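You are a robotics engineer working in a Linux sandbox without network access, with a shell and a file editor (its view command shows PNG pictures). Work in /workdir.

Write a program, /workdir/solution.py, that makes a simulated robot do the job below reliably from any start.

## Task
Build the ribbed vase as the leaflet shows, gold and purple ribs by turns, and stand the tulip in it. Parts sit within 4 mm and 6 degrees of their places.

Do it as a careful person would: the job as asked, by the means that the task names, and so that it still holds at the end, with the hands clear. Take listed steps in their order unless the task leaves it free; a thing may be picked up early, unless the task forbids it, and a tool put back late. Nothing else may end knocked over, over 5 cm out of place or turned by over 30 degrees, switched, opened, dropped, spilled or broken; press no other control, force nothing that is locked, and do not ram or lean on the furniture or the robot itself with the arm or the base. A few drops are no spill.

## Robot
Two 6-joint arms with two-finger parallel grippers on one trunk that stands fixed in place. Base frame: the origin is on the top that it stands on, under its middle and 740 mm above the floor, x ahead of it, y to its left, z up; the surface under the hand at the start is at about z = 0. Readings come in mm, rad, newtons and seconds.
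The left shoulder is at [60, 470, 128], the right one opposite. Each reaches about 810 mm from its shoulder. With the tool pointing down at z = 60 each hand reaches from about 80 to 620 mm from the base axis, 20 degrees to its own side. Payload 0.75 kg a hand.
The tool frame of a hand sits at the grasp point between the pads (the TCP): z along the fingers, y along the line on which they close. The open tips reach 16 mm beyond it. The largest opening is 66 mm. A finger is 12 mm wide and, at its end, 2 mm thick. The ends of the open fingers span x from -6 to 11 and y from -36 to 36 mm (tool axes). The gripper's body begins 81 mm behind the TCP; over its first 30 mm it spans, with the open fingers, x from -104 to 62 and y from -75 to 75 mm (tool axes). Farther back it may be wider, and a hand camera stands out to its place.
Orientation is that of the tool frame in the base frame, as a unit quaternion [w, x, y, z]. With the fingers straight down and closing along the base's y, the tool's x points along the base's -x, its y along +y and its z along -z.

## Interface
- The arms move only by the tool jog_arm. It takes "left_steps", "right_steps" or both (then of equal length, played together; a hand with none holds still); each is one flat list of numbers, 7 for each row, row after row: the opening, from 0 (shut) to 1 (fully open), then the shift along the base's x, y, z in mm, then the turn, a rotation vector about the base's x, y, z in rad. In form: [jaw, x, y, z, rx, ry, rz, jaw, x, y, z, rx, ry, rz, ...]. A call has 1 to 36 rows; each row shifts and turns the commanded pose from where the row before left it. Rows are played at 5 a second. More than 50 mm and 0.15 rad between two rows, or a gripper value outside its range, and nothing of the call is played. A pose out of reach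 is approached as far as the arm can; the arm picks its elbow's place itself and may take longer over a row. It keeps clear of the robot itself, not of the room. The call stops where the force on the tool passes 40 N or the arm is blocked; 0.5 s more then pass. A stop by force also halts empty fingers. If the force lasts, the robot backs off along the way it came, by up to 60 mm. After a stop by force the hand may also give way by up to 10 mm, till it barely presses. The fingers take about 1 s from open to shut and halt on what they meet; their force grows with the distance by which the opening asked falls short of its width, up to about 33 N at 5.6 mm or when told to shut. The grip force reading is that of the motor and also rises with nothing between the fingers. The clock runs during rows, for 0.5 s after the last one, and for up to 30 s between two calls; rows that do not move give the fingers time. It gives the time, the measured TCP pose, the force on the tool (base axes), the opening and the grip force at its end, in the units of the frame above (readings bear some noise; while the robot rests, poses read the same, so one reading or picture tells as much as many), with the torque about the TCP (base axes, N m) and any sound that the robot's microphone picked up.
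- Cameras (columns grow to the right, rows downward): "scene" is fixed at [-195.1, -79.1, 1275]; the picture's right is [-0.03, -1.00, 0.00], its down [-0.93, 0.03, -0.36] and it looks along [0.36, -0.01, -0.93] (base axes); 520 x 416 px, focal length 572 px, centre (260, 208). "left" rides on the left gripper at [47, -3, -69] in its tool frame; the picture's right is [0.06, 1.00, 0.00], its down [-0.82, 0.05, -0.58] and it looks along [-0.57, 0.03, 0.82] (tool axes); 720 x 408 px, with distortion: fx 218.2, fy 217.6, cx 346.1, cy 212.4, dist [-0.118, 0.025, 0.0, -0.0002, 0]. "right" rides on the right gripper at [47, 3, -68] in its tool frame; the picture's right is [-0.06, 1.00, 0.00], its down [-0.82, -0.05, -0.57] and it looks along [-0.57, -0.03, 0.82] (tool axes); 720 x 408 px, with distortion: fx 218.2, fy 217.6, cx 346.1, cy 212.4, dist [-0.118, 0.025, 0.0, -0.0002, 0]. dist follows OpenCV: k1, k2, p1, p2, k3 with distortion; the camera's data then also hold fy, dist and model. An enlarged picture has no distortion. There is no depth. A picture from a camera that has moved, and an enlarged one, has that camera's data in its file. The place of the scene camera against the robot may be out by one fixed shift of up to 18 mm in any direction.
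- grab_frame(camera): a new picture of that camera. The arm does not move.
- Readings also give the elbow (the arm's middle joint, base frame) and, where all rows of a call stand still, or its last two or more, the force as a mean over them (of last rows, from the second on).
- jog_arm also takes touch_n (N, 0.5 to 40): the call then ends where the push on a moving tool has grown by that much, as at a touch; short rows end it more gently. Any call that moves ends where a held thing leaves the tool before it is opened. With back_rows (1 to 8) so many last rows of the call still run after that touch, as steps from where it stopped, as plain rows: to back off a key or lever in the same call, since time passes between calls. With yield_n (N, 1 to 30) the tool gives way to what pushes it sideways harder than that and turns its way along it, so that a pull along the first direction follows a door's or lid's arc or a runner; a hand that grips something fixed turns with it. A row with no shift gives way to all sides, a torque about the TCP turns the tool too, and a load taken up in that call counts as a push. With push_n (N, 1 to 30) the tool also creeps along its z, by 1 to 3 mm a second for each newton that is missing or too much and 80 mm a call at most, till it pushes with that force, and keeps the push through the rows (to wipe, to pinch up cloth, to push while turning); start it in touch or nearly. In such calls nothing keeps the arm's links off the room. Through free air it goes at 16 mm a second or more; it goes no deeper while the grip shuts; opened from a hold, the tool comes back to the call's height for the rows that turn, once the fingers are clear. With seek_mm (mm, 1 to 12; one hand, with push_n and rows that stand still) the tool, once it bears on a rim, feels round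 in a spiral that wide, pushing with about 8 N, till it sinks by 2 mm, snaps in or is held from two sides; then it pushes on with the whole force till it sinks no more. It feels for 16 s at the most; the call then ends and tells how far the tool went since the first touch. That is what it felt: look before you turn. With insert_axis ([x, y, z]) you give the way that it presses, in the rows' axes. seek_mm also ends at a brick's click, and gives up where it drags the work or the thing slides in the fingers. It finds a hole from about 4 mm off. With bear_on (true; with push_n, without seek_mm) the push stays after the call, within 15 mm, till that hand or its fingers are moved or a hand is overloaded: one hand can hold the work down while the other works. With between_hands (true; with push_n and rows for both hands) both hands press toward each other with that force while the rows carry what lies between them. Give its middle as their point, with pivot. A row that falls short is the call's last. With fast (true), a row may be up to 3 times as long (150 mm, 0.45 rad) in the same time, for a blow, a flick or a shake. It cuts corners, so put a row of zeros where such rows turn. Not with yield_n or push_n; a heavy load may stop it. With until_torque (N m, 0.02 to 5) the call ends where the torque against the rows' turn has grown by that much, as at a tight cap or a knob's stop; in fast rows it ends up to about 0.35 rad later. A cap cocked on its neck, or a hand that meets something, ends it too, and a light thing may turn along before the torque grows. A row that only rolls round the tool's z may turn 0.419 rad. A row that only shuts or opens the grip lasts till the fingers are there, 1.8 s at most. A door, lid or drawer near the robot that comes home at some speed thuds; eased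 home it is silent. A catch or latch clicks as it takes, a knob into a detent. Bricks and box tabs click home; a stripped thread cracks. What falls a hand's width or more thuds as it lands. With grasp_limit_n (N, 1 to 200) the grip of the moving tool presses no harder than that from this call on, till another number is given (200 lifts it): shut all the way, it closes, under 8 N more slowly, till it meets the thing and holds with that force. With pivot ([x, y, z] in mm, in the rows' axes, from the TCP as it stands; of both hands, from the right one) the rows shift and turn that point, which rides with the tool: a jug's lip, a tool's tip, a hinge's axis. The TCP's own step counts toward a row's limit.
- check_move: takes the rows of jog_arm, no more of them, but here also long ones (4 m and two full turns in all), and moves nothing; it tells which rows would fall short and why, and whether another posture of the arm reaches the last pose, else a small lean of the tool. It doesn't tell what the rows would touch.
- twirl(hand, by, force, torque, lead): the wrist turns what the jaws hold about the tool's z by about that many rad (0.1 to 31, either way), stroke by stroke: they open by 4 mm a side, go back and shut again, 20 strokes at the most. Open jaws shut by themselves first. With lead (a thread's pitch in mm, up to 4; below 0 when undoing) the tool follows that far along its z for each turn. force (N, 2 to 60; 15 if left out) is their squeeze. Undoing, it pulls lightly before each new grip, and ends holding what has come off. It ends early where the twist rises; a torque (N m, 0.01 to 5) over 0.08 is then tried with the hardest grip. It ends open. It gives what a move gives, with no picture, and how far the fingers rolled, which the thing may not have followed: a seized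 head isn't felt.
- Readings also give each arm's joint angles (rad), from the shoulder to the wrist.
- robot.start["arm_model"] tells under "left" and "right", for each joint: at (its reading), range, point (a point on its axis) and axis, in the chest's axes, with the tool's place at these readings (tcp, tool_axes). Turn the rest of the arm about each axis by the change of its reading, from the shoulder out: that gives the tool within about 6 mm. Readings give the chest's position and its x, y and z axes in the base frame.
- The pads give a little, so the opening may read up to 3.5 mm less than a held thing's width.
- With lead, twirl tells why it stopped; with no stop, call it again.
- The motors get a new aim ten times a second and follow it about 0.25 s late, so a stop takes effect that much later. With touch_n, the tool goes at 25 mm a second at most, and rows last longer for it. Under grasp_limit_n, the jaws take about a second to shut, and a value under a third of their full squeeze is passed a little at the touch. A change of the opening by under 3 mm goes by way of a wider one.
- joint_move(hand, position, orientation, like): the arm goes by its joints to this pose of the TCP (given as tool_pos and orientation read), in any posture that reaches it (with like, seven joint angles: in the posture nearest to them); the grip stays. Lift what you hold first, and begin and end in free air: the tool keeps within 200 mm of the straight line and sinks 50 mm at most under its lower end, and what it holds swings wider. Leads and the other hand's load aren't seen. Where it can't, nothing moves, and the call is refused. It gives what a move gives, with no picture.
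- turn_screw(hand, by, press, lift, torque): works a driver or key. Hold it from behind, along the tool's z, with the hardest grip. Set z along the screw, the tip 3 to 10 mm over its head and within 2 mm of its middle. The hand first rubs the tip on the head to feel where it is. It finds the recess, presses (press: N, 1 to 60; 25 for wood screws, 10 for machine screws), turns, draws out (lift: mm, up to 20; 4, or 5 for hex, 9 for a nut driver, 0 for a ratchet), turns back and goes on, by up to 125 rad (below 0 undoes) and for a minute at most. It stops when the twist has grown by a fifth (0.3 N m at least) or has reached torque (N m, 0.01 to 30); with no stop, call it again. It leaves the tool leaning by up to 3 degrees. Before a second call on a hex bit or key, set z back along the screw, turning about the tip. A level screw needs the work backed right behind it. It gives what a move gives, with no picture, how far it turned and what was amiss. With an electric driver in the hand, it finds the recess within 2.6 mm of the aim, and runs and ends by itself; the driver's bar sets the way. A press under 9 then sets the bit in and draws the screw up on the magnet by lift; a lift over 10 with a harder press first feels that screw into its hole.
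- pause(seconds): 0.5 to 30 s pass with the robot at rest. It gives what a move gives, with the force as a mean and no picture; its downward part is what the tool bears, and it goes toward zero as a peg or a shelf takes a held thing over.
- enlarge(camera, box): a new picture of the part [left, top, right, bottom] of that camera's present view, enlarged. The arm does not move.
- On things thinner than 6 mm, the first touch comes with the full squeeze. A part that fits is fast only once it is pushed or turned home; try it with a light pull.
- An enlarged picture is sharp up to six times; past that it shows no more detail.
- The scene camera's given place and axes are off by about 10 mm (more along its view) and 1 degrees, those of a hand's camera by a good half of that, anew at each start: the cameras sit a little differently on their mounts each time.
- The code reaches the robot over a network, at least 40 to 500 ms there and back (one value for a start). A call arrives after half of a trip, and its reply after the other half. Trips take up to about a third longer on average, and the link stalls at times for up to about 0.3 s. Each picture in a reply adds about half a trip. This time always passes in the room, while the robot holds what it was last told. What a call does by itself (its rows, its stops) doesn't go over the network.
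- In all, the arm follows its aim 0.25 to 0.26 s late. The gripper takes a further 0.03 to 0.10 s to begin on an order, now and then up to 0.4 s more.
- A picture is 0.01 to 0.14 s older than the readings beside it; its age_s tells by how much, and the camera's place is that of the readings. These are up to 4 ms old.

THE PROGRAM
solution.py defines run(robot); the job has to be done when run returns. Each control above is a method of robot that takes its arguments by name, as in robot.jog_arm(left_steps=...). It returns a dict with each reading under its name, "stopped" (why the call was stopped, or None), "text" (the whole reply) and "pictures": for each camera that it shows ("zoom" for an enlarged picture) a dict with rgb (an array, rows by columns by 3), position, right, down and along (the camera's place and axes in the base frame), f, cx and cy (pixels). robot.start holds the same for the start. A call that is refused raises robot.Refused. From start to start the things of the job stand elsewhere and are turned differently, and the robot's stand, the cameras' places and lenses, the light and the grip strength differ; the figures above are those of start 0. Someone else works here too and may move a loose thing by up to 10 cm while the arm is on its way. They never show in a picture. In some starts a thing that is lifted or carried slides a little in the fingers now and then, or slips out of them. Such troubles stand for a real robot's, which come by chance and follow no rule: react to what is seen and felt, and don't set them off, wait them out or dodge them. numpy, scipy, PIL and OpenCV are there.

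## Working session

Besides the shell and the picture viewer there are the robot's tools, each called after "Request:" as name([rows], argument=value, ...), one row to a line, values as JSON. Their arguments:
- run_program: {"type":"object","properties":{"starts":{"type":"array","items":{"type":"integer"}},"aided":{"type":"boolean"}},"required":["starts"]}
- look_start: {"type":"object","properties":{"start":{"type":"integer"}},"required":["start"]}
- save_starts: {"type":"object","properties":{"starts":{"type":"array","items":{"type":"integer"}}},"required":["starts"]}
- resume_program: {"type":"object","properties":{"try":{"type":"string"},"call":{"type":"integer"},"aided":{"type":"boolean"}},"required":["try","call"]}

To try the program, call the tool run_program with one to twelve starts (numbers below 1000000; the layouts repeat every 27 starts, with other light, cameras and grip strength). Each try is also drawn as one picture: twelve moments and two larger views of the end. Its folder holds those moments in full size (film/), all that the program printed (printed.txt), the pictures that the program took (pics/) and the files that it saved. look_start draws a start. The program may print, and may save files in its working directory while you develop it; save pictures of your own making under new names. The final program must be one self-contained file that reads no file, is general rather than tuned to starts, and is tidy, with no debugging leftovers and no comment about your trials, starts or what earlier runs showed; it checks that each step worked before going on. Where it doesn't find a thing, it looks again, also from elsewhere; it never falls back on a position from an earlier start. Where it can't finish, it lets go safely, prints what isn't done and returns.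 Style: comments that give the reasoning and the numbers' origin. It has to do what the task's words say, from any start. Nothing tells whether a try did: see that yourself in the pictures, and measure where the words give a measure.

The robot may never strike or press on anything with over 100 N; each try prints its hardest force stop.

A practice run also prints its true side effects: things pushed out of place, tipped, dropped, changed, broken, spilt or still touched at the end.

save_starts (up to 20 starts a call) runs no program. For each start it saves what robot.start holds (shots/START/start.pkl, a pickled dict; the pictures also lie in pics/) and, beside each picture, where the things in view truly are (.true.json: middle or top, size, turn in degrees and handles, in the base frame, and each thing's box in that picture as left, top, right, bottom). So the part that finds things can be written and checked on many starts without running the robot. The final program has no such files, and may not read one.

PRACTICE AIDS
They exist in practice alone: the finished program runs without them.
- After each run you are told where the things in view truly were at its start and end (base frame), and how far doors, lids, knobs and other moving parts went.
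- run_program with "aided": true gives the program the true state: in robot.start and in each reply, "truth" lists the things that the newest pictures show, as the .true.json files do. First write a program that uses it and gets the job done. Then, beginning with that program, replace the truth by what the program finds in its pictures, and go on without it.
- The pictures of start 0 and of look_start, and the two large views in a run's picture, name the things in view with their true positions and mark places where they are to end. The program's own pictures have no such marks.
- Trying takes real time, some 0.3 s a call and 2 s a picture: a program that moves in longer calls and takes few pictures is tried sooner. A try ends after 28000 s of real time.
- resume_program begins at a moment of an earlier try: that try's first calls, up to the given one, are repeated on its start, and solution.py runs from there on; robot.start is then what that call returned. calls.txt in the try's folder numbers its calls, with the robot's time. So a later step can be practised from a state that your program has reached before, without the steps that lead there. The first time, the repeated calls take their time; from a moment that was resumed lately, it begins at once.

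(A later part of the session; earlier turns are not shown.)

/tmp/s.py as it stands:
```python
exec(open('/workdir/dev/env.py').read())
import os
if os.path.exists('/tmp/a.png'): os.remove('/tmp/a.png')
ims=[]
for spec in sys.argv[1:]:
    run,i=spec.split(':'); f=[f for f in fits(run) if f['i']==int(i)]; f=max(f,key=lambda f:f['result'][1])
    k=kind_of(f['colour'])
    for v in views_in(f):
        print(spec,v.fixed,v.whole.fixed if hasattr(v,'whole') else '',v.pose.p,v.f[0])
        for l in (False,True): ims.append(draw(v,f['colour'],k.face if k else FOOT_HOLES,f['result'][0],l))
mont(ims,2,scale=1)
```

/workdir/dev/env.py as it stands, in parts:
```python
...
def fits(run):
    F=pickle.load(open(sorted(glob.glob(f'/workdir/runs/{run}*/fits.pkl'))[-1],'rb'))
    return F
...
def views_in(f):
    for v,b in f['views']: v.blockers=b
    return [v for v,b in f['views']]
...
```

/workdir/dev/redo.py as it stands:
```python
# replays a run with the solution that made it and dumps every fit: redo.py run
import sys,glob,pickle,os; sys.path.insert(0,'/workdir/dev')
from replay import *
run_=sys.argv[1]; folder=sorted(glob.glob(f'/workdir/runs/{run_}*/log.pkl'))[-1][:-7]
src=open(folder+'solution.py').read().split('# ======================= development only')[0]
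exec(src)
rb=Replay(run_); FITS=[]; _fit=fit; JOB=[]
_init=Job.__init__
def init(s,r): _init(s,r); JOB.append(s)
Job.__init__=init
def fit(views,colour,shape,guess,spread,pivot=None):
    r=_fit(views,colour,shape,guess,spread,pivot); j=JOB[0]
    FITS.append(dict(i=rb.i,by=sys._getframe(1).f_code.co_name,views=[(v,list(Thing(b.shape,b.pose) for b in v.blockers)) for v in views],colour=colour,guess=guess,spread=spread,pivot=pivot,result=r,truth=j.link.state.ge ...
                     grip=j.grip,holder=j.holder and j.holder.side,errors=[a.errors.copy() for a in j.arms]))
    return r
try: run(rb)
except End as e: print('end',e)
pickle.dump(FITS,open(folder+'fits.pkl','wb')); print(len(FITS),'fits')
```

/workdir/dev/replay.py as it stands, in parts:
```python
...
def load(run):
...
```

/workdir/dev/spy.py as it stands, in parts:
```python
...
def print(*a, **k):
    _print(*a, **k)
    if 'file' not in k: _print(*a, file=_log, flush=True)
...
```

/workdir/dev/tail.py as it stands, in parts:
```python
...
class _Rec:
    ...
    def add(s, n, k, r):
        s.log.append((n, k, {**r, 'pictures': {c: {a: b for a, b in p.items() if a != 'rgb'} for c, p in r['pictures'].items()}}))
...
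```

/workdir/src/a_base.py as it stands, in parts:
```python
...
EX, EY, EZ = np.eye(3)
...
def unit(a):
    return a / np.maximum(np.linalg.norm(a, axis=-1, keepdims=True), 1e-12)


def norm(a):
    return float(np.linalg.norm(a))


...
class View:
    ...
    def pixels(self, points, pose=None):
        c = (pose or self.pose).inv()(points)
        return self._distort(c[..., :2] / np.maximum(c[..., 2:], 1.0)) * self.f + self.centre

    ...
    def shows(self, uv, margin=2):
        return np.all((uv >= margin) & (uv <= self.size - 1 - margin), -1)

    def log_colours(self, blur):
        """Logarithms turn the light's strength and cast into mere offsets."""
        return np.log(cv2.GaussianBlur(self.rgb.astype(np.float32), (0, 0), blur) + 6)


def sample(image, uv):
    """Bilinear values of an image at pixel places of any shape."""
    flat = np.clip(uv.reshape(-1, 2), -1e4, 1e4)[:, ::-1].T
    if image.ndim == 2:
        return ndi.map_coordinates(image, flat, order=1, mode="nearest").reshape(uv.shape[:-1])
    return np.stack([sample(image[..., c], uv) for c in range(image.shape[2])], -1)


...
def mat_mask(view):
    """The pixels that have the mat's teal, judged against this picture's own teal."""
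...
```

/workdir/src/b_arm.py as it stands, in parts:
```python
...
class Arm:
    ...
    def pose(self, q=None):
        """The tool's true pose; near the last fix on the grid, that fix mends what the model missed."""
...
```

```bash
cd /workdir && ls runs; cat runs/019_start5/spy.txt | cut -c1-220 | tail -40; echo; cat runs/019_start8/spy.txt | cut -c1-220 | tail -50
```

```text
003_start3
004_start3
005_start3
006_start11
006_start2
006_start6
007_start2
008_start2
009_start2
010_start2
011_start2
012_start2
013_start11
013_start14
013_start2
013_start6
014_start11
014_start2
014_start6
015_start2
016_start2
017_start11
017_start6
018_start3
018_start5
019_start21
019_start4
019_start5
019_start8
the purple rib 2 did not go in
[909 #359] measure_foot [0.3 0.8] 0.4 [0.05] true [([216.0, -99.0], -89.0)]
[920 #360] measure_grip est [ 52.5 -28.2 124.8] err [-1.5 -2.2  0.8] tilt 0/1 yaw -30/-29 tip moved [ 0.3 -0.  -0.8] turned [ 0.1  0.1 -0.1] [0.87]
[1024 #411] lower True est [ 35.4 -20.   88.1] err [-1.6 -3.   0.1] tilt 1/1 yaw -30/-29 calls 51
[1048 #421] measure purple rib 2 True est [ 36.5 -19.4  89.5] err [-0.5 -1.4  1.5] tilt 0/0 yaw -28/-29 [0.96]
== purple rib 3 from call 421
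[1048 #421] choose purple rib 3 right>210 score -2 at [ 0.  0. 60.] drop 0
[1083 #434] take gap 5.5 [0.99] slip [ 0.   0.  -0.1  0.  -0.1 -0. ]
[1108 #446] measure_foot [0.3 0.8] 0.4 [0.0] true [([216.0, -98.0], -89.0)]
[1119 #447] measure_grip est [-51.3 -30.7 125. ] err [-0.3 -1.7  1. ] tilt 1/0 yaw -150/-150 tip moved [-0.8 -0.9 -1.7] turned [-0.1 -0.9 -0. ] [0.87]
[1152 #462] lower True est [-33.2 -17.4  89.6] err [-0.2 -2.4  0.6] tilt 1/4 yaw -149/-150 calls 15
[1176 #472] measure purple rib 3 True est [-34.  -16.   90.3] err [-1.  -0.   1.3] tilt 4/3 yaw -149/-150 [0.87]
== tube from call 472
[1176 #472] choose tube right>tube score -11 at [  0.   0. 150.] drop 8
[1223 #485] take gap 21.2 [] slip [-0.   0.  -2.3  0.  -0.2  0. ]
[1256 #498] measure_foot [0.3 0.8] 0.4 [0.03] true [([215.0, -98.0], -90.0)]
[1266 #499] measure_grip est [ -0.5  -1.8 268. ] err [-2.5 -3.8  2. ] tilt 1/1 yaw 179/151 tip moved [2.7 4.  1.5] turned [-1.4  1.1 -0.3] [0.7, 0.76]
the tube has slid too far in the fingers
[1285 #511] measure_foot [0.3 0.8] 0.4 [0.05] true [([215.0, -98.0], -90.0)]
[1296 #512] measure_grip est [  0.2   1.9 268.4] err [ 0.2 -3.1  2.4] tilt 2/1 yaw -179/152 tip moved [ 1.6 -4.   1.5] turned [1.4 0.3 1.2] [0.14, 0.05, 0.33, 0.08]
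the tube has slid too far in the fingers
[1315 #524] measure_foot [0.3 0.8] 0.4 [0.05] true [([215.0, -98.0], -90.0)]
[1326 #525] measure_grip est [ -2.4  -0.5 267.8] err [-0.4 -2.5  1.8] tilt 1/1 yaw -179/152 tip moved [-0.3 -0.7  0.9] turned [-0.   0.5  0.2] [0.15, 0.05, 0.12, 0.09]
the tube has slid too far in the fingers
[1344 #537] measure_foot [0.3 0.8] 0.4 [0.03] true [([215.0, -98.0], -90.0)]
[1355 #538] measure_grip est [ -2.8  -1.9 268.2] err [-1.8 -2.9  2.2] tilt 1/1 yaw 180/151 tip moved [-1.5  2.6 -1.9] turned [-0.6 -1.1 -0.8] [0.58, 0.05, 0.63, 0.04]
the tube has slid too far in the fingers
[1374 #550] measure_foot [0.3 0.8] 0.4 [0.03] true [([215.0, -98.0], -90.0)]
[1384 #551] measure_grip est [ -0.3   0.9 267.3] err [-0.3 -3.1  2.3] tilt 1/0 yaw -179/152 tip moved [ 1.3 -1.2  2.1] turned [0.8 0.9 0.4] [0.14, 0.05, 0.12, 0.08]
the tube has slid too far in the fingers
[1402 #563] measure_foot [0.3 0.8] 0.4 [0.05] true [([215.0, -98.0], -90.0)]
[1414 #564] measure_grip est [ -2.6  -1.4 271.5] err [-1.6 -2.4  2.5] tilt 1/1 yaw -179/151 tip moved [-0.4  0.8 -2.3] turned [-0.  -0.6 -0.7] [0.63, 0.05, 0.63, 0.03]
the tube has slid too far in the fingers
[1426 #573] measure_foot [0.3 0.8] 0.4 [0.1] true [([215.0, -98.0], -90.0)]
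[1437 #574] measure_grip est [  1.2  -1.7 264.7] err [ 0.2 -3.7 -1.3] tilt 2/0 yaw -180/151 tip moved [-1.5  1.8  4.9] turned [-0.3  1.3 -0.6] [0.1, 0.18, 0.11, 0.06]
the tube has slid too far in the fingers
[1456 #586] measure_foot [0.3 0.8] 0.4 [0.03] true [([215.0, -98.0], -90.0)]
[1467 #587] measure_grip est [ -2.1   0.6 272.5] err [-0.1 -3.4  1.5] tilt 1/1 yaw -179/151 tip moved [ 1.  -1.8 -4.1] turned [ 1.1 -1.4  0.1] [0.77]
the tube has slid too far in the fingers
not done: the tube is not in its place

[655 #261] choose purple rib 2 right>330 score -2 at [ 0.  0. 60.] drop 0
[678 #271] take gap 5.7 [0.78] slip [ 0.3  0.  -0.5  0.  -0.2 -0. ]
[705 #283] measure_foot [-0.  -1.2] 0.1 [0.1] true [([215.0, -51.0], -90.0)]
[713 #284] measure_grip est [ 52.1 -32.3 124.3] err [ 1.1 -1.3  0.3] tilt 1/0 yaw -30/-30 tip moved [ 1.3  1.6 -0.3] turned [-0.3 -0.7  0.5] [0.96]
[741 #298] lower True est [ 37.  -21.6  88.2] err [ 1.  -1.6  0.2] tilt 0/1 yaw -30/-30 calls 14
[762 #308] measure purple rib 2 True est [ 36.2 -19.9  89.5] err [0.2 0.1 1.5] tilt 1/0 yaw -30/-30 [0.77]
== purple rib 3 from call 308
[762 #308] choose purple rib 3 right>210 score -2 at [ 0.  0. 60.] drop 0
[790 #319] take gap 5.8 [1.0] slip [-0.2 -0.   0.5  0.  -0.1 -0. ]
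[814 #331] measure_foot [-0.  -1.2] 0.1 [0.25] true [([216.0, -50.0], -90.0)]
[823 #332] measure_grip est [-54.3 -31.1 123.8] err [-0.3 -1.1 -0.2] tilt 1/1 yaw -150/-150 tip moved [-0.1 -0.4 -0.6] turned [-0.  -0.5 -0.1] [0.92]
[853 #348] lower True est [-34.9 -20.4  88. ] err [ 0.1 -1.4 -0. ] tilt 0/1 yaw -150/-150 calls 16
[876 #358] measure purple rib 3 True est [-35.6 -19.3  89.2] err [-0.6  0.7  1.2] tilt 1/0 yaw -149/-150 [0.89]
== tube from call 358
[876 #358] choose tube left>tube score -10 at [  0.   0. 150.] drop 8
[924 #370] take gap 20.6 [] slip [-0.3  0.   0.9  0.  -0.2  0. ]
[943 #382] measure_foot [-0.  -1.2] 0.1 [0.0] true [([216.0, -50.0], -90.0)]
[952 #383] measure_grip est [  1.9   0.4 271.6] err [-0.1 -0.6  4.6] tilt 0/0 yaw 136/-150 tip moved [ 3.4 -0.9 -0.7] turned [ 0.1  0.4 -0.2] [0.86]
the tube has slid too far in the fingers
[970 #395] measure_foot [-0.  -1.2] 0.1 [0.1] true [([216.0, -50.0], -90.0)]
[978 #396] measure_grip est [  1.8   0.1 266.8] err [ 0.8 -0.9  2.8] tilt 1/0 yaw 135/-150 tip moved [-1.  -1.6  1.5] turned [0.6 0.5 0.9] [0.7]
the tube has slid too far in the fingers
[996 #408] measure_foot [-0.  -1.2] 0.1 [0.07] true [([216.0, -50.0], -90.0)]
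[1004 #409] measure_grip est [  1.2  -0.8 267.6] err [ 0.2 -0.8  3.6] tilt 0/1 yaw 135/-150 tip moved [ 1.1  0.3 -0.6] turned [ 0. -0.  0.] [0.7]
the tube has slid too far in the fingers
[1019 #421] measure_foot [-0.  -1.2] 0.1 [0.03] true [([216.0, -50.0], -90.0)]
[1028 #422] measure_grip est [  1.8  -1.4 266.8] err [-0.2 -0.4  4.8] tilt 1/1 yaw 136/-150 tip moved [ 0.2  1.4 -0. ] turned [-0.3  0.1 -1.1] [0.82]
the tube has slid too far in the fingers
[1043 #434] measure_foot [-0.  -1.2] 0.1 [0.0] true [([216.0, -50.0], -90.0)]
[1052 #435] measure_grip est [  0.9  -0.4 266.7] err [ 0.9 -1.4  1.7] tilt 1/0 yaw 135/-150 tip moved [-1.2 -1.5  1.9] turned [0.6 0.3 0.7] [0.71]
[1099 #458] lower True est [  1.6  -2.5 102. ] err [ 1.6 -1.5  1. ] tilt 0/1 yaw 135/-151 calls 23
[1126 #469] measure tube True est [-2.  -0.8 94.4] err [-3.  -0.8  1.4] tilt 2/0 yaw 1/-151 [0.95]
== collar from call 469
[1143 #476] measure collar True est [  77.5 -308.2   14.9] err [ 0.5 -1.2 -0.1] tilt 1/0 yaw 0/-92 [0.97]
[1143 #476] choose collar right>collar score -0 at [ 0.   0.  17.5] drop 0
[1164 #486] take gap 57.8 [0.95] slip [ 0.7  0.  -0.2  0.   0.   0. ]
[1197 #496] measure_grip est [  0.5  -1.2 198.9] err [ 0.5 -0.2  1.9] tilt 0/1 yaw -29/117 tip moved [-0.   0.6 -1.1] turned [-0.2 -0.3 -0. ] [0.95]
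[1222 #509] lower True est [  1.1   1.7 149.7] err [ 1.1 -0.3  0.7] tilt 1/0 yaw -30/116 calls 13
[1245 #519] measure collar True est [ -0.4   1.1 149.4] err [-1.4  0.1  0.4] tilt 0/0 yaw -2/116 [0.72]
== tulip from call 519
[1257 #525] measure tulip True est [148.9 -72.2  13.6] err [ 2.9 -4.2 -1.4] tilt 90/89 yaw 24/-157 [0.81]
no grasp brings the tulip to its place
no grasp brings the tulip to its place
no grasp brings the tulip to its place
no grasp brings the tulip to its place
no grasp brings the tulip to its place
no grasp brings the tulip to its place
no grasp brings the tulip to its place
no grasp brings the tulip to its place
not done: the tulip is not in its place
```

View /workdir/start0/pics/000_scene.png

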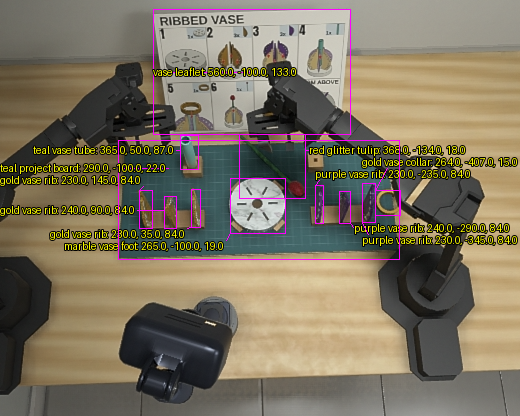

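View /workdir/runs/019_start5/film.png

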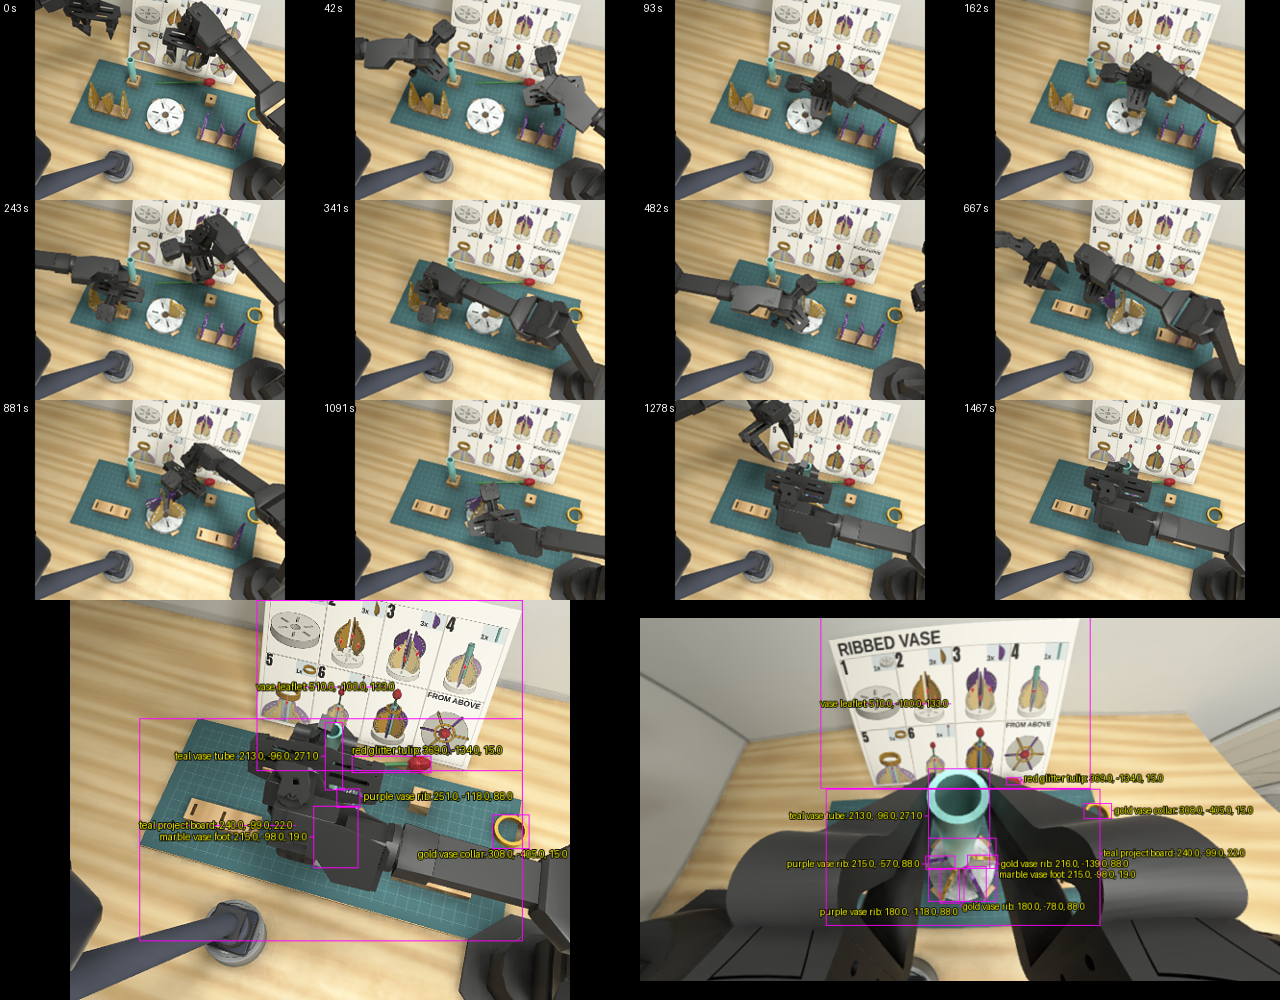

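```bash
cd /workdir && ls runs/019_start5 runs/019_start5/film; for s in 5 8 21; do (OMP_NUM_THREADS=1 timeout 560 python3 dev/redo.py 019_start$s > /tmp/redo$s.txt 2>&1 &) ; done; cat runs/019_start21/spy.txt | cut -c1-200; cat dev/replay.py dev/mont.py
```

```text
runs/019_start5:
calls.txt
film
film.png
job174.pkl
job18.pkl
job227.pkl
job282.pkl
job421.pkl
job472.pkl
job70.pkl
log.pkl
pics
printed.txt
solution.py
spy.txt

runs/019_start5/film:
00_0s.png
01_42s.png
02_93s.png
03_162s.png
04_243s.png
05_341s.png
06_482s.png
07_667s.png
08_881s.png
09_1091s.png
10_1278s.png
11_1467s.png
[40 #18] survey fixes [6, 6] leaflet [204.   0.   0.] est [  38.6 -126.5   15.7] err [ 0.6 -0.5  0.7] tilt 1/0 yaw 2/176 | est [155.9 -72.   17.7] err [ 0.9  1.  -1.3] tilt 88/86 yaw -177/-176[0.68, 0
== gold rib 1 from call 18
[40 #18] choose gold rib 1 right>270 score -0 at [ 0.  0. 60.] drop 0
[83 #31] take gap 5.6 [1.0] slip [ 0.5  0.  -0.5  0.  -0.1  0. ]
[109 #44] measure_foot [-0.2 -0.1] -0.0 [0.84] true [([215.0, -100.0], -90.0)]
[119 #45] measure_grip est [  0.8 -62.3 121.4] err [-0.2 -0.3  1.4] tilt 0/1 yaw -90/-90 tip moved [ 2.4 -0.2 -1.2] turned [-0.2 -0.1 -0.2] [0.92]
[148 #60] lower True est [  0.9 -39.7  88.8] err [-0.1  0.3  0.8] tilt 1/0 yaw -90/-90 calls 15
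[175 #71] measure gold rib 1 True est [  0.9 -40.6  87.1] err [-0.1 -0.6 -0.9] tilt 1/0 yaw -87/-90 [0.94]
== gold rib 2 from call 71
[175 #71] choose gold rib 2 left>rack 135 score -0 at [ 0.  0. 60.] drop 0
[212 #83] take gap 5.4 [0.71] slip [-0.  -0.   0.2  0.  -0.1  0. ]
[237 #92] measure_grip est [-23.6 136.8 114.3] err [ 0.4  1.8 -0.7] tilt 0/0 yaw 1/1 tip moved [ 1.1 -1.   0.3] turned [ 0.1 -0.1 -0.2] [0.76]
[277 #114] lower True est [-24.7 136.   83.1] err [ 0.3  2.  -0.9] tilt 0/0 yaw -0/0 calls 22
[300 #124] measure gold rib 2 True est [-25.4 135.3  84.3] err [-0.4  0.3  0.3] tilt 0/0 yaw -0/0 [0.97]
[300 #124] choose gold rib 2 right>30 score -0 at [ 0.  0. 60.] drop 0
[334 #137] take gap 5.2 [0.91] slip [ 0.1  0.   0.2  0.  -0.1  0. ]
[356 #149] measure_foot [-0.   0.3] -0.1 [0.55] true [([215.0, -99.0], -90.0)]
[365 #150] measure_grip est [ 51.1  30.1 119.6] err [0.1 2.1 1.6] tilt 0/0 yaw 30/30 tip moved [-0.1 -0.7 -1.8] turned [-0.   0.8 -0.2] [0.92]
[395 #165] lower True est [36.1 22.4 89.4] err [-0.9  2.4  1.4] tilt 1/1 yaw 30/29 calls 15
[416 #175] measure gold rib 2 True est [37.2 21.  87.8] err [ 0.2  1.  -0.2] tilt 1/0 yaw 31/30 [0.83]
== gold rib 3 from call 175
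[416 #175] choose gold rib 3 left>150 score -1 at [ 0.  0. 60.] drop 0
[446 #186] take gap 5.5 [0.64] slip [ 0.6  0.  -0.5  0.  -0.1 -0. ]
[469 #198] measure_foot [ 0.3 -0. ] -0.4 [0.94] true [([216.0, -100.0], -90.0)]
[483 #200] measure_grip est [-52.7  27.9 126.3] err [-0.7 -1.1  1.3] tilt 1/1 yaw 150/151 tip moved [-0.2 -1.4 -1.1] turned [-0.2 -0.5 -0.3] [0.97]
[513 #216] lower True est [-34.9  18.9  89.5] err [-0.9 -1.1  1.5] tilt 1/0 yaw 149/150 calls 16
[534 #226] measure gold rib 3 True est [-34.5  21.   89.3] err [-0.5  1.   1.3] tilt 1/0 yaw 155/150 [0.82]
== purple rib 1 from call 226
[534 #226] choose purple rib 1 right>90 score -5 at [ 6.  0. 80.] drop 0
[570 #238] take gap 5.8 [0.85] slip [ 0.4  0.  -0.3  0.  -0.2  0. ]
[634 #252] measure_foot [ 0.6 -0.7] -0.2 [0.78] true [([216.0, -101.0], -90.0)]
[646 #254] measure_grip est [  0.9  57.9 119.4] err [ 0.9 -0.1  3.4] tilt 1/0 yaw 89/89 tip moved [ 0.4 -1.5  2.7] turned [ 0.4 -0.4  0.1] [1.0]
[693 #277] lower True est [ 2.  41.4 91. ] err [1.  0.4 3. ] tilt 1/0 yaw 90/90 calls 23
[723 #288] measure purple rib 1 True est [ 1.  41.  89.1] err [-0.   0.   1.1] tilt 0/0 yaw 90/90 [0.98]
== purple rib 2 from call 288
[723 #288] choose purple rib 2 right>330 score -2 at [ 0.  0. 60.] drop 0
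[746 #298] take gap 5.4 [1.0] slip [ 0.1  0.   0.2 -0.   0.1  0. ]
[772 #310] measure_foot [ 0.6 -0.7] -0.2 [0.12] true [([216.0, -100.0], -90.0)]
[781 #311] measure_grip est [ 52.8 -29.3 124.3] err [0.8 2.7 1.3] tilt 1/1 yaw -30/-30 tip moved [ 0.1 -1.1  0.4] turned [-0.  -0.6  0. ] [0.92]
[847 #346] lower True est [ 37.5 -18.4  88.4] err [0.5 1.6 0.4] tilt 0/0 yaw -30/-30 calls 35
[872 #356] measure purple rib 2 True est [ 37.1 -21.1  89.7] err [ 0.1 -1.1  1.7] tilt 0/0 yaw -29/-30 [0.95]
== purple rib 3 from call 356
[872 #356] choose purple rib 3 right>210 score -2 at [ 0.  0. 60.] drop 0
[903 #368] take gap 5.7 [0.99] slip [-0.3  0.  -0.6  0.  -0.2 -0. ]
[926 #380] measure_foot [ 0.6 -0.7] -0.2 [0.0] true [([216.0, -100.0], -90.0)]
[935 #381] measure_grip est [-52.3 -33.3 123.2] err [-0.3 -0.3  1.2] tilt 1/0 yaw -151/-150 tip moved [ 0.3 -1.3 -2.2] turned [-0.2 -0.5  0.3] [0.95]
[960 #394] lower True est [-34.2 -18.7  88.7] err [-0.2 -0.7  0.7] tilt 1/1 yaw -150/-150 calls 13
[984 #404] measure purple rib 3 True est [-35.2 -19.1  89.2] err [-1.2  0.9  1.2] tilt 0/0 yaw -149/-150 [0.89]
== tube from call 404
[984 #404] choose tube left>tube score -10 at [  0.   0. 150.] drop 8
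[1027 #415] take gap 20.5 [] slip [ 0.2  0.   0.7  0.  -0.2  0. ]
[1057 #428] measure_foot [ 0.6 -0.7] -0.2 [0.0] true [([216.0, -99.0], -90.0)]
[1066 #429] measure_grip est [ -1.    1.6 264.5] err [2.  0.6 0.5] tilt 1/0 yaw 134/-1 tip moved [-0.2 -2.5 -0.3] turned [0.4 0.3 0.9] [0.71]
[1116 #454] lower True est [  2.7  -2.4 101.5] err [ 0.7 -1.4  1.5] tilt 0/1 yaw 135/0 calls 25
[1142 #465] measure tube True est [ 1.1 -1.2 93.5] err [ 0.1 -1.2  0.5] tilt 1/0 yaw -0/0 [0.95]
== collar from call 465
[1162 #472] measure collar True est [  38.3 -126.3   14.7] err [ 0.3 -0.3 -0.3] tilt 0/0 yaw 0/176 [0.9]
[1162 #472] choose collar right>collar score -1 at [ 0.   0.  17.5] drop 0
[1185 #482] take gap 57.5 [0.89] slip [-0.   0.  -0.3  0.  -0.1  0. ]
[1225 #492] measure_grip est [  0.   -0.3 194.7] err [-1.   1.7  0.7] tilt 1/1 yaw -150/48 tip moved [ 0.5 -0.5  0.1] turned [ 0.6 -1.1 -0.1] [0.75]
[1256 #504] lower True est [  0.7  -1.1 149.9] err [-1.3  0.9  0.9] tilt 1/1 yaw -30/168 calls 12
[1279 #514] measure collar True est [  0.   -0.8 149.3] err [-1.   0.2  0.3] tilt 0/0 yaw -1/168 [0.71]
== tulip from call 514
[1293 #520] measure tulip True est [179.8 -72.1  10.9] err [ 0.8  1.9 -0.1] tilt 87/86 yaw 177/-8 [0.85]
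[1293 #520] choose tulip right>tulip score -4 at [  9.   0. 164.] drop 12
[1322 #531] take gap 6.7 [0.84] slip [-0.1  0.   0.2  0.  -0.1  0. ]
[1354 #540] measure_grip est [  0.2  -2.3 302.3] err [-0.8  0.7  3.3] tilt 1/0 yaw -46/-5 tip moved [ 3.4 -0.9  1.6] turned [-1.   1.  -0.1] [0.83]
[1388 #556] lower True est [  1.    0.5 143. ] err [-1.   0.5  7. ] tilt 0/0 yaw -30/16 calls 16
[1417 #567] measure tulip True est [  2.2  -3.3 130.5] err [ 0.2 -1.3  1.5] tilt 2/4 yaw -1/28 [0.65]
import pickle, cv2, glob, numpy as np
def load(run):
    path=sorted(glob.glob(f'/workdir/runs/{run}*/log.pkl'))[-1]
    L=pickle.load(open(path,'rb'))
    files={}
    for f in sorted(glob.glob(path[:-7]+'pics/*.png'),key=lambda f:int(f.split('/')[-1].split('_')[0])): files.setdefault(f.split('_')[-1][:-4],[]).append(f)
    for n,k,r in L:
        for c,p in r['pictures'].items():
            if 'rgb' not in p: p['file']=files[c].pop(0); p['rgb']=cv2.imread(p['file'])[...,::-1].copy()
    return L
class End(BaseException): pass
class Replay:
    replay=True
    class Refused(Exception): pass
    def __init__(s,run): s.L=load(run); s.start=s.L[0][2]; s.i=0
    def __getattr__(s,name):
        def f(**k):
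            s.i+=1
            if s.i>=len(s.L) or s.L[s.i][0]!=name: raise End(f'{s.i} {name}')
            return s.L[s.i][2]
        return f
import cv2,numpy as np,sys
def mont(ims,cols,out='/tmp/a.png',scale=1.0):
    h=max(i.shape[0] for i in ims); w=max(i.shape[1] for i in ims)
    rows=(len(ims)+cols-1)//cols
    M=np.zeros((rows*h,cols*w,3),np.uint8)
    for k,i in enumerate(ims):
        if i.ndim==2: i=np.dstack([i]*3)
        M[k//cols*h:k//cols*h+i.shape[0],k%cols*w:k%cols*w+i.shape[1]]=i
    if scale!=1: M=cv2.resize(M,None,fx=scale,fy=scale,interpolation=cv2.INTER_AREA if scale<1 else cv2.INTER_CUBIC)
    cv2.imwrite(out,M)
if __name__=='__main__':
    mont([cv2.imread(f) for f in sys.argv[3:]],int(sys.argv[1]),scale=float(sys.argv[2]))
```

```bash
cd /workdir && ls runs/019_start21/pics | grep png | sed 's/.*_//' | sort | uniq -c; cut -d' ' -f1-6 runs/019_start21/calls.txt | head -5; python3 - <<'E'
import pickle,collections
L=pickle.load(open('/workdir/runs/019_start21/log.pkl','rb'))
print(collections.Counter((n,tuple(r['pictures'])) for n,k,r in L))
t=collections.Counter()
for (n0,k0,r0),(n,k,r) in zip(L,L[1:]):
    pass
print(L[30][2]['text'])
print(L[0][2]['arm_model']['left'])
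E
sleep 200; cat /tmp/redo*.txt
```

```text
     43 left.png
     59 right.png
      1 scene.png
     68 zoom.png
1 9.4 s jog_arm
2 9.4 s grab_frame
3 9.7 s grab_frame
4 14.2 s jog_arm
5 14.2 s grab_frame
Counter({('jog_arm', ()): 400, ('enlarge', ('zoom',)): 68, ('grab_frame', ('right',)): 58, ('grab_frame', ('left',)): 42, ('start', ('scene', 'right', 'left')): 1})
time_s: 80.5
left_tool_pos: [228.3, 420.9, 290.8]
left_orientation: [0.004, 0.256, 0.967, 0.0]
left_wrist_force: [0.8, -0.3, 0.2]
left_torque: [0.03, 0.04, 0.02]
left_finger_gap: 65.8
left_finger_force: 0.0
left_joint angles: [0.284, -0.581, 0.0, 1.885, -0.002, 1.833, -0.236]
left_elbow: [-50.5, 503.1, 409.8]
right_tool_pos: [187.1, 33.0, 97.3]
right_orientation: [0.016, 0.005, 1.0, -0.013]
right_wrist_force: [0.7, 4.9, -1.2]
right_torque: [0.1, 0.05, 0.0]
right_finger_gap: 5.7
right_finger_force: 33.4
right_joint angles: [1.337, 0.63, 0.0, 1.068, -0.037, 1.463, 1.351]
right_elbow: [110.6, -250.9, 335.9]
right joints allow a turn about the tool's z of: [1.571, -4.363]
chest position: [-0.2, -0.1, 128.1]
chest axes: [[1.0, 0.0, 0.0], [0.0, 1.0, 0.0], [0.0, 0.0, 1.0]]
{'at': [0.8978, 0.25639, 0.0, 1.24407, 0.00017, 1.65527, 0.89675], 'range': [[-3.05433, 3.05433], [-1.81514, 1.22173], [0.0, 0.0], [0.03491, 3.10669], [-3.05433, 3.05433], [-1.8326, 2.19911], [-3.05433, 3.05433]], 'point': [[60.0, 470.0, -48.0], [60.0, 470.0, 0.0], [60.0, 470.0, 0.0], [143.3, 365.5, 275.1], [267.7, 209.5, 289.2], [329.9, 131.5, 296.2], [328.9, 132.6, 191.5]], 'axis': [[0.0, 0.0, -1.0], [0.7819, 0.6234, 0.0], [0.0, 0.0, 0.0], [0.7819, 0.6234, 0.0], [-0.6218, 0.78, -0.0703], [0.7819, 0.6234, -0.0002], [0.009, -0.011, 0.9999]], 'slides': [False, False, False, False, False, False, False], 'tcp': [328.2, 133.7, 96.5], 'tool_axes': [[-1.0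, 0.0002, 0.0082], [0.0003, 0.9999, 0.011], [-0.0082, 0.011, -0.9999]]}
```

```bash
cd /workdir && sleep 120; cat /tmp/redo*.txt; ps aux | grep redo | head -4; ls -la runs/019_start*/fits.pkl
```

```text
51 fits
the purple rib 2 did not go in
the tube has slid too far in the fingers
the tube has slid too far in the fingers
the tube has slid too far in the fingers
the tube has slid too far in the fingers
the tube has slid too far in the fingers
the tube has slid too far in the fingers
the tube has slid too far in the fingers
the tube has slid too far in the fingers
not done: the tube is not in its place
95 fits
agent     4385  0.0  0.0   7696  3148 ?        S    19:08   0:00 timeout 560 python3 dev/redo.py 019_start8
agent     4439  0.0  0.0   4320  2676 ?        S    19:15   0:00 grep redo
-rw-r--r-- 1 agent agent 123627478 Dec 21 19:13 runs/019_start21/fits.pkl
-rw-r--r-- 1 agent agent 149346167 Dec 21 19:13 runs/019_start5/fits.pkl
```

```bash
cd /workdir && cat > /tmp/l.py <<'E'
exec(open('/workdir/dev/env.py').read())
for run in sys.argv[1:]:
    for f in fits(run):
        if f['colour'] in ('teal',): print(run,f['i'],f['by'],round(f['result'][1],2),f['result'][0].p,len(f['views']))
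E
python3 /tmp/l.py 019_start5 019_start21 | head -40; python3 /tmp/s.py 019_start5:499 019_start21:429
```

```text
019_start5 499 measure_grip 0.7 [  2.1   1.2 175.7] 2
019_start5 499 measure_grip 0.76 [  2.3   0.6 187.3] 2
019_start5 512 measure_grip 0.68 [  1.2   5.5 188.2] 2
019_start5 512 measure_grip 0.69 [  1.4   5.7 188.3] 2
019_start5 512 measure_grip 0.69 [  1.1   5.4 188.1] 2
019_start5 512 measure_grip 0.14 [ 31.6  -1.1 202. ] 2
019_start5 512 measure_grip 0.05 [-75.3   4.2 199.8] 2
019_start5 512 measure_grip 0.33 [ 12.8  18.7 189.1] 2
019_start5 512 measure_grip 0.08 [-73.8  -0.4 211.2] 2
019_start5 525 measure_grip 0.66 [ -0.7   1.9 189.3] 2
019_start5 525 measure_grip 0.68 [ -0.5   2.  189.4] 2
019_start5 525 measure_grip 0.67 [ -0.8   1.8 189.3] 2
019_start5 525 measure_grip 0.15 [ 30.7  -0.2 204.1] 2
019_start5 525 measure_grip 0.05 [-76.5   4.2 201.9] 2
019_start5 525 measure_grip 0.12 [ 33.   -0.2 204. ] 2
019_start5 525 measure_grip 0.09 [-74.7   0.6 210.7] 2
019_start5 538 measure_grip 0.62 [ -2.8  -1.9 188.6] 2
019_start5 538 measure_grip 0.62 [ -2.7  -1.9 188.6] 2
019_start5 538 measure_grip 0.63 [ -2.8  -1.9 188.6] 2
019_start5 538 measure_grip 0.58 [ -2.4  -2.5 193.7] 2
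019_start5 538 measure_grip 0.05 [-58.9  -1.  203.3] 2
019_start5 538 measure_grip 0.63 [ -2.6  -2.  188.6] 2
019_start5 538 measure_grip 0.04 [-77.1  -0.4 208.7] 2
019_start5 551 measure_grip 0.65 [  1.5   4.  188.2] 2
019_start5 551 measure_grip 0.65 [  1.5   4.1 188.2] 2
019_start5 551 measure_grip 0.64 [  1.3   3.8 188.1] 2
019_start5 551 measure_grip 0.14 [ 32.9  -0.7 202.3] 2
019_start5 551 measure_grip 0.05 [-76.1   5.  199.9] 2
019_start5 551 measure_grip 0.12 [ 28.1  11.9 196.5] 2
019_start5 551 measure_grip 0.08 [-74.5   1.7 210.6] 2
019_start5 564 measure_grip 0.63 [ -1.9  -1.5 191.1] 2
019_start5 564 measure_grip 0.63 [ -1.9  -1.5 191. ] 2
019_start5 564 measure_grip 0.63 [ -2.   -1.5 191.1] 2
019_start5 564 measure_grip 0.63 [ -1.9  -1.6 191. ] 2
019_start5 564 measure_grip 0.05 [-55.    1.7 194. ] 2
019_start5 564 measure_grip 0.63 [ -1.8  -1.6 191. ] 2
019_start5 564 measure_grip 0.03 [-76.6  -2.1 209.9] 2
019_start5 574 measure_grip 0.56 [  4.1   0.2 186.9] 1
019_start5 574 measure_grip 0.55 [  4.2   0.9 186.3] 1
019_start5 574 measure_grip 0.17 [-45.6   4.5 195.2] 1
019_start5:499 False True [ 50.2 191.6 315.3] 388.7
019_start5:499 False True [-122.4  212.4  327.1] 491.1
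019_start21:429 True True [  -4.6 -174.3  365.8] 412.2
019_start21:429 True True [ 117.9 -126.1  365.8] 380.7
```

View /tmp/a.png

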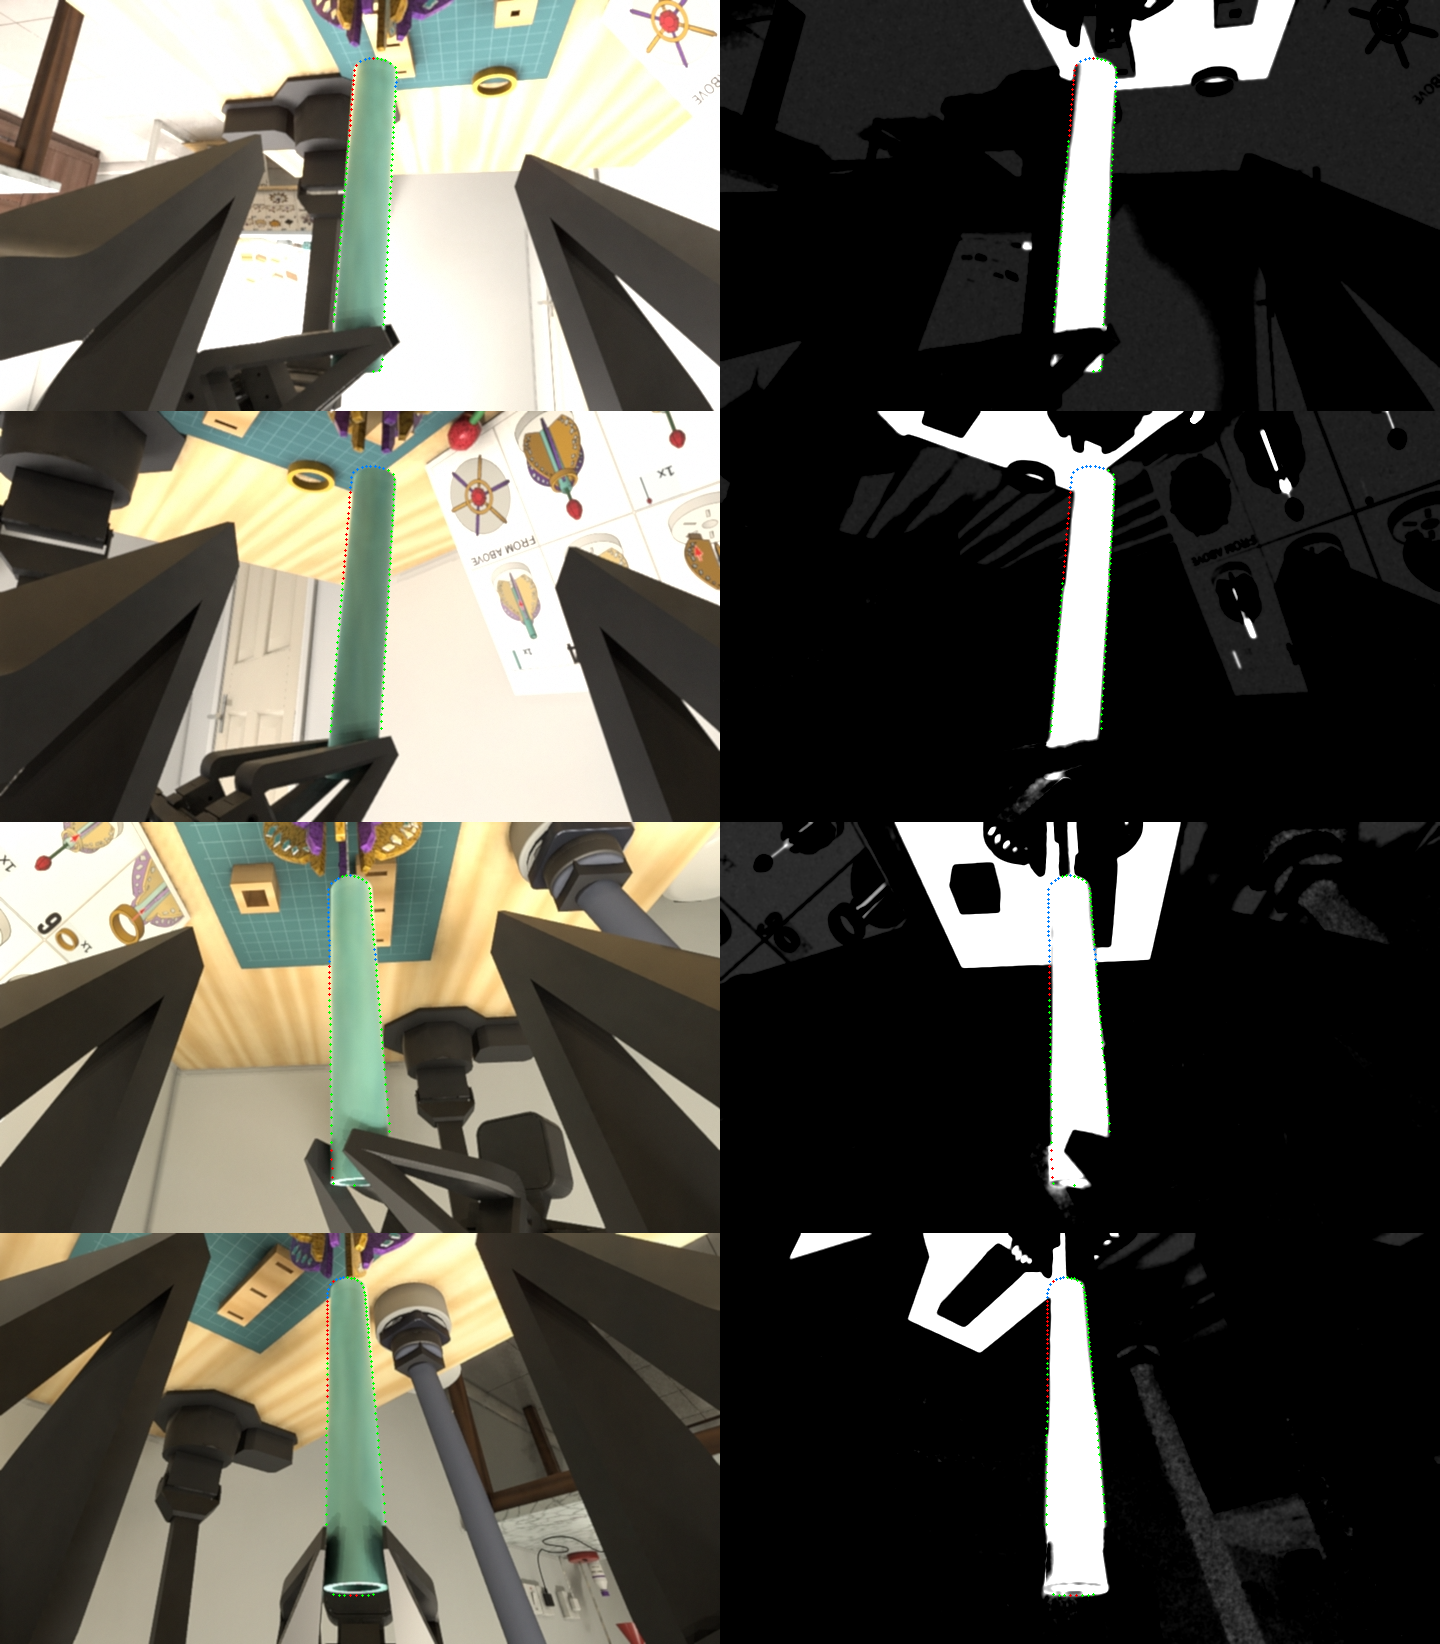

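```bash
cd /workdir && cat > /tmp/prof.py <<'E'
exec(open('/workdir/dev/env.py').read())
def prof(v,pose):
    im=v.rgb.astype(np.float32); out=[]
    ax=pose.R[:,2]
    for z in (6,15,30,50,70,90,110,130,150):
        row=[]
        c=pose((0,0,z)); side=unit(np.cross(ax,c-v.pose.p))
        for s in (1,-1):
            off=np.arange(8,16,0.1)
            P=c+off[:,None,None]*s*side+np.linspace(-3,3,7)[None,:,None]*ax
            col=sample(im,v.pixels(P)).mean(1)
            g=np.linalg.norm(np.diff(col,axis=0),axis=1); g=ndi.gaussian_filter1d(g,3)
            k=np.argmax(g); w=np.maximum(g-0.5*g[k],0)*(abs(np.arange(len(g))-k)<12)
            row.append((w@(off[1:]-.05))/w.sum())
        out.append(f'{z}:{sum(row):.1f}({(row[0]-row[1])/2:+.1f})')
    return ' '.join(out)
for run in ('019_start5','019_start21','019_start4'):
    done=set()
    for f in fits(run):
        if f['colour']=='teal' and f['i'] not in done and f['result'][1]>0.5 and len(done)<4:
            done.add(f['i'])
            for v in views_in(f): print(run,f['i'],f['by'][:9],prof(v,f['result'][0]))
E
python3 /tmp/prof.py; cat /tmp/redo8.txt
```

```text
019_start5 499 measure_g 6:20.6(-1.1) 15:23.7(-0.4) 30:23.9(-0.4) 50:23.7(-0.4) 70:23.7(-0.5) 90:23.7(-0.4) 110:24.0(-0.3) 130:24.1(-0.4) 150:23.9(-0.4)
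019_start5 499 measure_g 6:17.8(+0.5) 15:23.4(+0.7) 30:22.9(+0.8) 50:22.9(+0.6) 70:23.0(+0.3) 90:23.2(+0.2) 110:23.2(-0.1) 130:23.3(-0.3) 150:23.3(-0.5)
019_start5 512 measure_g 6:23.2(+0.3) 15:23.2(+0.1) 30:24.9(-0.5) 50:24.7(-0.4) 70:24.7(-0.3) 90:24.0(+0.1) 110:24.2(+0.1) 130:24.2(+0.1) 150:24.4(+0.1)
019_start5 512 measure_g 6:24.7(-0.9) 15:24.5(-0.9) 30:24.5(-0.8) 50:23.7(+0.0) 70:22.9(-0.5) 90:22.9(-0.4) 110:23.2(-0.2) 130:23.2(+0.0) 150:25.2(+0.4)
019_start5 525 measure_g 6:23.1(-0.4) 15:23.1(-0.4) 30:24.7(-1.0) 50:24.7(-0.8) 70:24.7(-0.6) 90:24.1(-0.2) 110:24.3(-0.1) 130:24.3(-0.0) 150:25.8(-0.6)
019_start5 525 measure_g 6:24.3(-1.8) 15:24.4(-1.6) 30:24.4(-1.3) 50:23.5(-0.4) 70:22.6(-0.6) 90:22.8(-0.3) 110:23.1(+0.1) 130:23.1(+0.6) 150:24.2(+0.8)
019_start5 538 measure_g 6:23.7(-0.6) 15:25.1(-0.0) 30:25.1(+0.0) 50:23.8(-0.6) 70:25.0(+0.1) 90:24.0(-0.3) 110:24.1(-0.2) 130:24.2(-0.2) 150:21.2(+2.3)
019_start5 538 measure_g 6:23.4(+0.4) 15:24.6(+0.9) 30:23.1(+0.2) 50:23.6(+0.6) 70:23.3(+0.7) 90:23.2(+0.5) 110:23.2(+0.5) 130:23.4(+0.4) 150:27.7(+1.9)
019_start21 429 measure_g 6:24.6(+1.4) 15:24.6(+1.3) 30:24.3(+0.9) 50:24.6(+0.8) 70:23.1(+0.5) 90:24.2(+0.8) 110:24.3(+0.1) 130:24.1(-0.2) 150:24.2(-0.4)
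019_start21 429 measure_g 6:24.1(-0.0) 15:24.3(+1.8) 30:24.0(+1.5) 50:22.8(+0.5) 70:23.0(+0.4) 90:23.8(+0.5) 110:23.5(+0.2) 130:23.6(-0.4) 150:23.3(-1.2)
019_start21 465 measure 6:18.9(-0.1) 15:20.8(+0.8) 30:24.9(+3.1) 50:25.0(+3.2) 70:24.4(+3.3) 90:17.8(+0.1) 110:22.5(+2.8) 130:28.0(-1.7) 150:27.2(+1.7)
019_start21 465 measure 6:26.4(+2.2) 15:19.6(-1.3) 30:19.3(+0.1) 50:29.5(+0.4) 70:23.4(+2.6) 90:24.4(-3.2) 110:25.0(+1.6) 130:30.9(-0.3) 150:24.3(+0.1)Traceback (most recent call last):
  File "/tmp/prof.py", line 19, in <module>
    for f in fits(run):
             ~~~~^^^^^
  File "<string>", line 28, in fits
IndexError: list index out of range
```

```bash
cd /workdir && cat > /tmp/col.py <<'E'
exec(open('/workdir/dev/env.py').read())
np.set_printoptions(precision=2)
import os
for run in ('019_start5','019_start21','019_start8'):
    if not glob.glob(f'/workdir/runs/{run}/fits.pkl'): continue
    done=set()
    for f in fits(run):
        if f['colour']=='teal' and f['i'] not in done and f['result'][1]>0.5 and (len(done)<2 or f['by']=='measure'):
            done.add(f['i'])
            for v in views_in(f):
                pose=f['result'][0]; ax=pose.R[:,2]; c=pose((0,0,80)); side=unit(np.cross(ax,c-v.pose.p))
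                zs=np.linspace(10,135,30) if f['by']!='measure' else np.linspace(120,155,10)
                P=pose(zs[:,None]*EZ)[:,None]+np.linspace(-10,10,11)[:,None]*side
                g=sample(v.log_colours(.8)-v.teal,v.pixels(P)).reshape(-1,3)
                m=(v.log_colours(.8)-v.teal)[mat_mask(v)]
                q=lambda g:' '.join(f"{n}{np.percentile(a,[5,50,95])}" for n,a in (('r',g[:,0]-g[:,1]),('b',g[:,2]-g[:,1]),('l',g[:,1])))
                print(run[4:],f['i'],f['by'][:9],q(g))
    # mat in whole views
    for f in fits(run)[8:30:8]:
        v=views_in(f)[0]; g=v.log_colours(.8)-v.teal
        X=np.stack(np.meshgrid(np.arange(-110,160,5.),np.arange(-310,310,5.)),-1).reshape(-1,2); P=np.c_[X,np.full(len(X),8.)]
        uv=v.pixels(P); ok=v.shows(uv)&(unit(P-v.pose.p)@v.pose.R[:,2]>.5); m=sample(g,uv[ok]); m=m[(m[:,0]-m[:,1]<.2)]
        if len(m)>10: print('   mat',q(m))
E
python3 /tmp/col.py; cat /tmp/redo8.txt
```

```text
start5 499 measure_g r[-0.    0.03  0.16] b[-0.21 -0.14 -0.11] l[0.13 0.22 0.38]
start5 499 measure_g r[0.02 0.05 0.12] b[-0.2  -0.16 -0.12] l[-0.15 -0.07  0.09]
start5 512 measure_g r[-0.01  0.03  0.14] b[-0.18 -0.13 -0.11] l[0.05 0.18 0.37]
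start5 512 measure_g r[0.01 0.07 0.19] b[-0.2  -0.15 -0.11] l[-0.23  0.09  0.32]
   mat r[-0.04 -0.01  0.05] b[-0.08  0.    0.01] l[-0.4  -0.02  0.3 ]
   mat r[-0.03  0.01  0.08] b[-0.01  0.    0.01] l[-0.05  0.29  0.45]
   mat r[-0.05 -0.01  0.07] b[-0.06  0.01  0.02] l[-0.38  0.1   0.25]
start21 429 measure_g r[0.   0.03 0.15] b[-0.13 -0.11 -0.08] l[0.64 0.74 0.82]
start21 429 measure_g r[-0.01  0.03  0.14] b[-0.15 -0.12 -0.09] l[0.5  0.55 0.69]
start21 465 measure r[0.04 0.11 0.86] b[-0.56 -0.14  0.71] l[-1.21 -0.62  0.23]
start21 465 measure r[0.02 0.11 0.78] b[-0.86 -0.14  0.57] l[-1.   -0.44  0.5 ]
   mat r[-0.04 -0.01  0.11] b[-0.09 -0.    0.01] l[-0.58 -0.06  0.19]
   mat r[-0.03  0.01  0.11] b[-0.01  0.    0.01] l[-0.03  0.35  0.5 ]
   mat r[-0.04 -0.    0.08] b[-0.02  0.01  0.01] l[-0.1   0.47  0.61]
```

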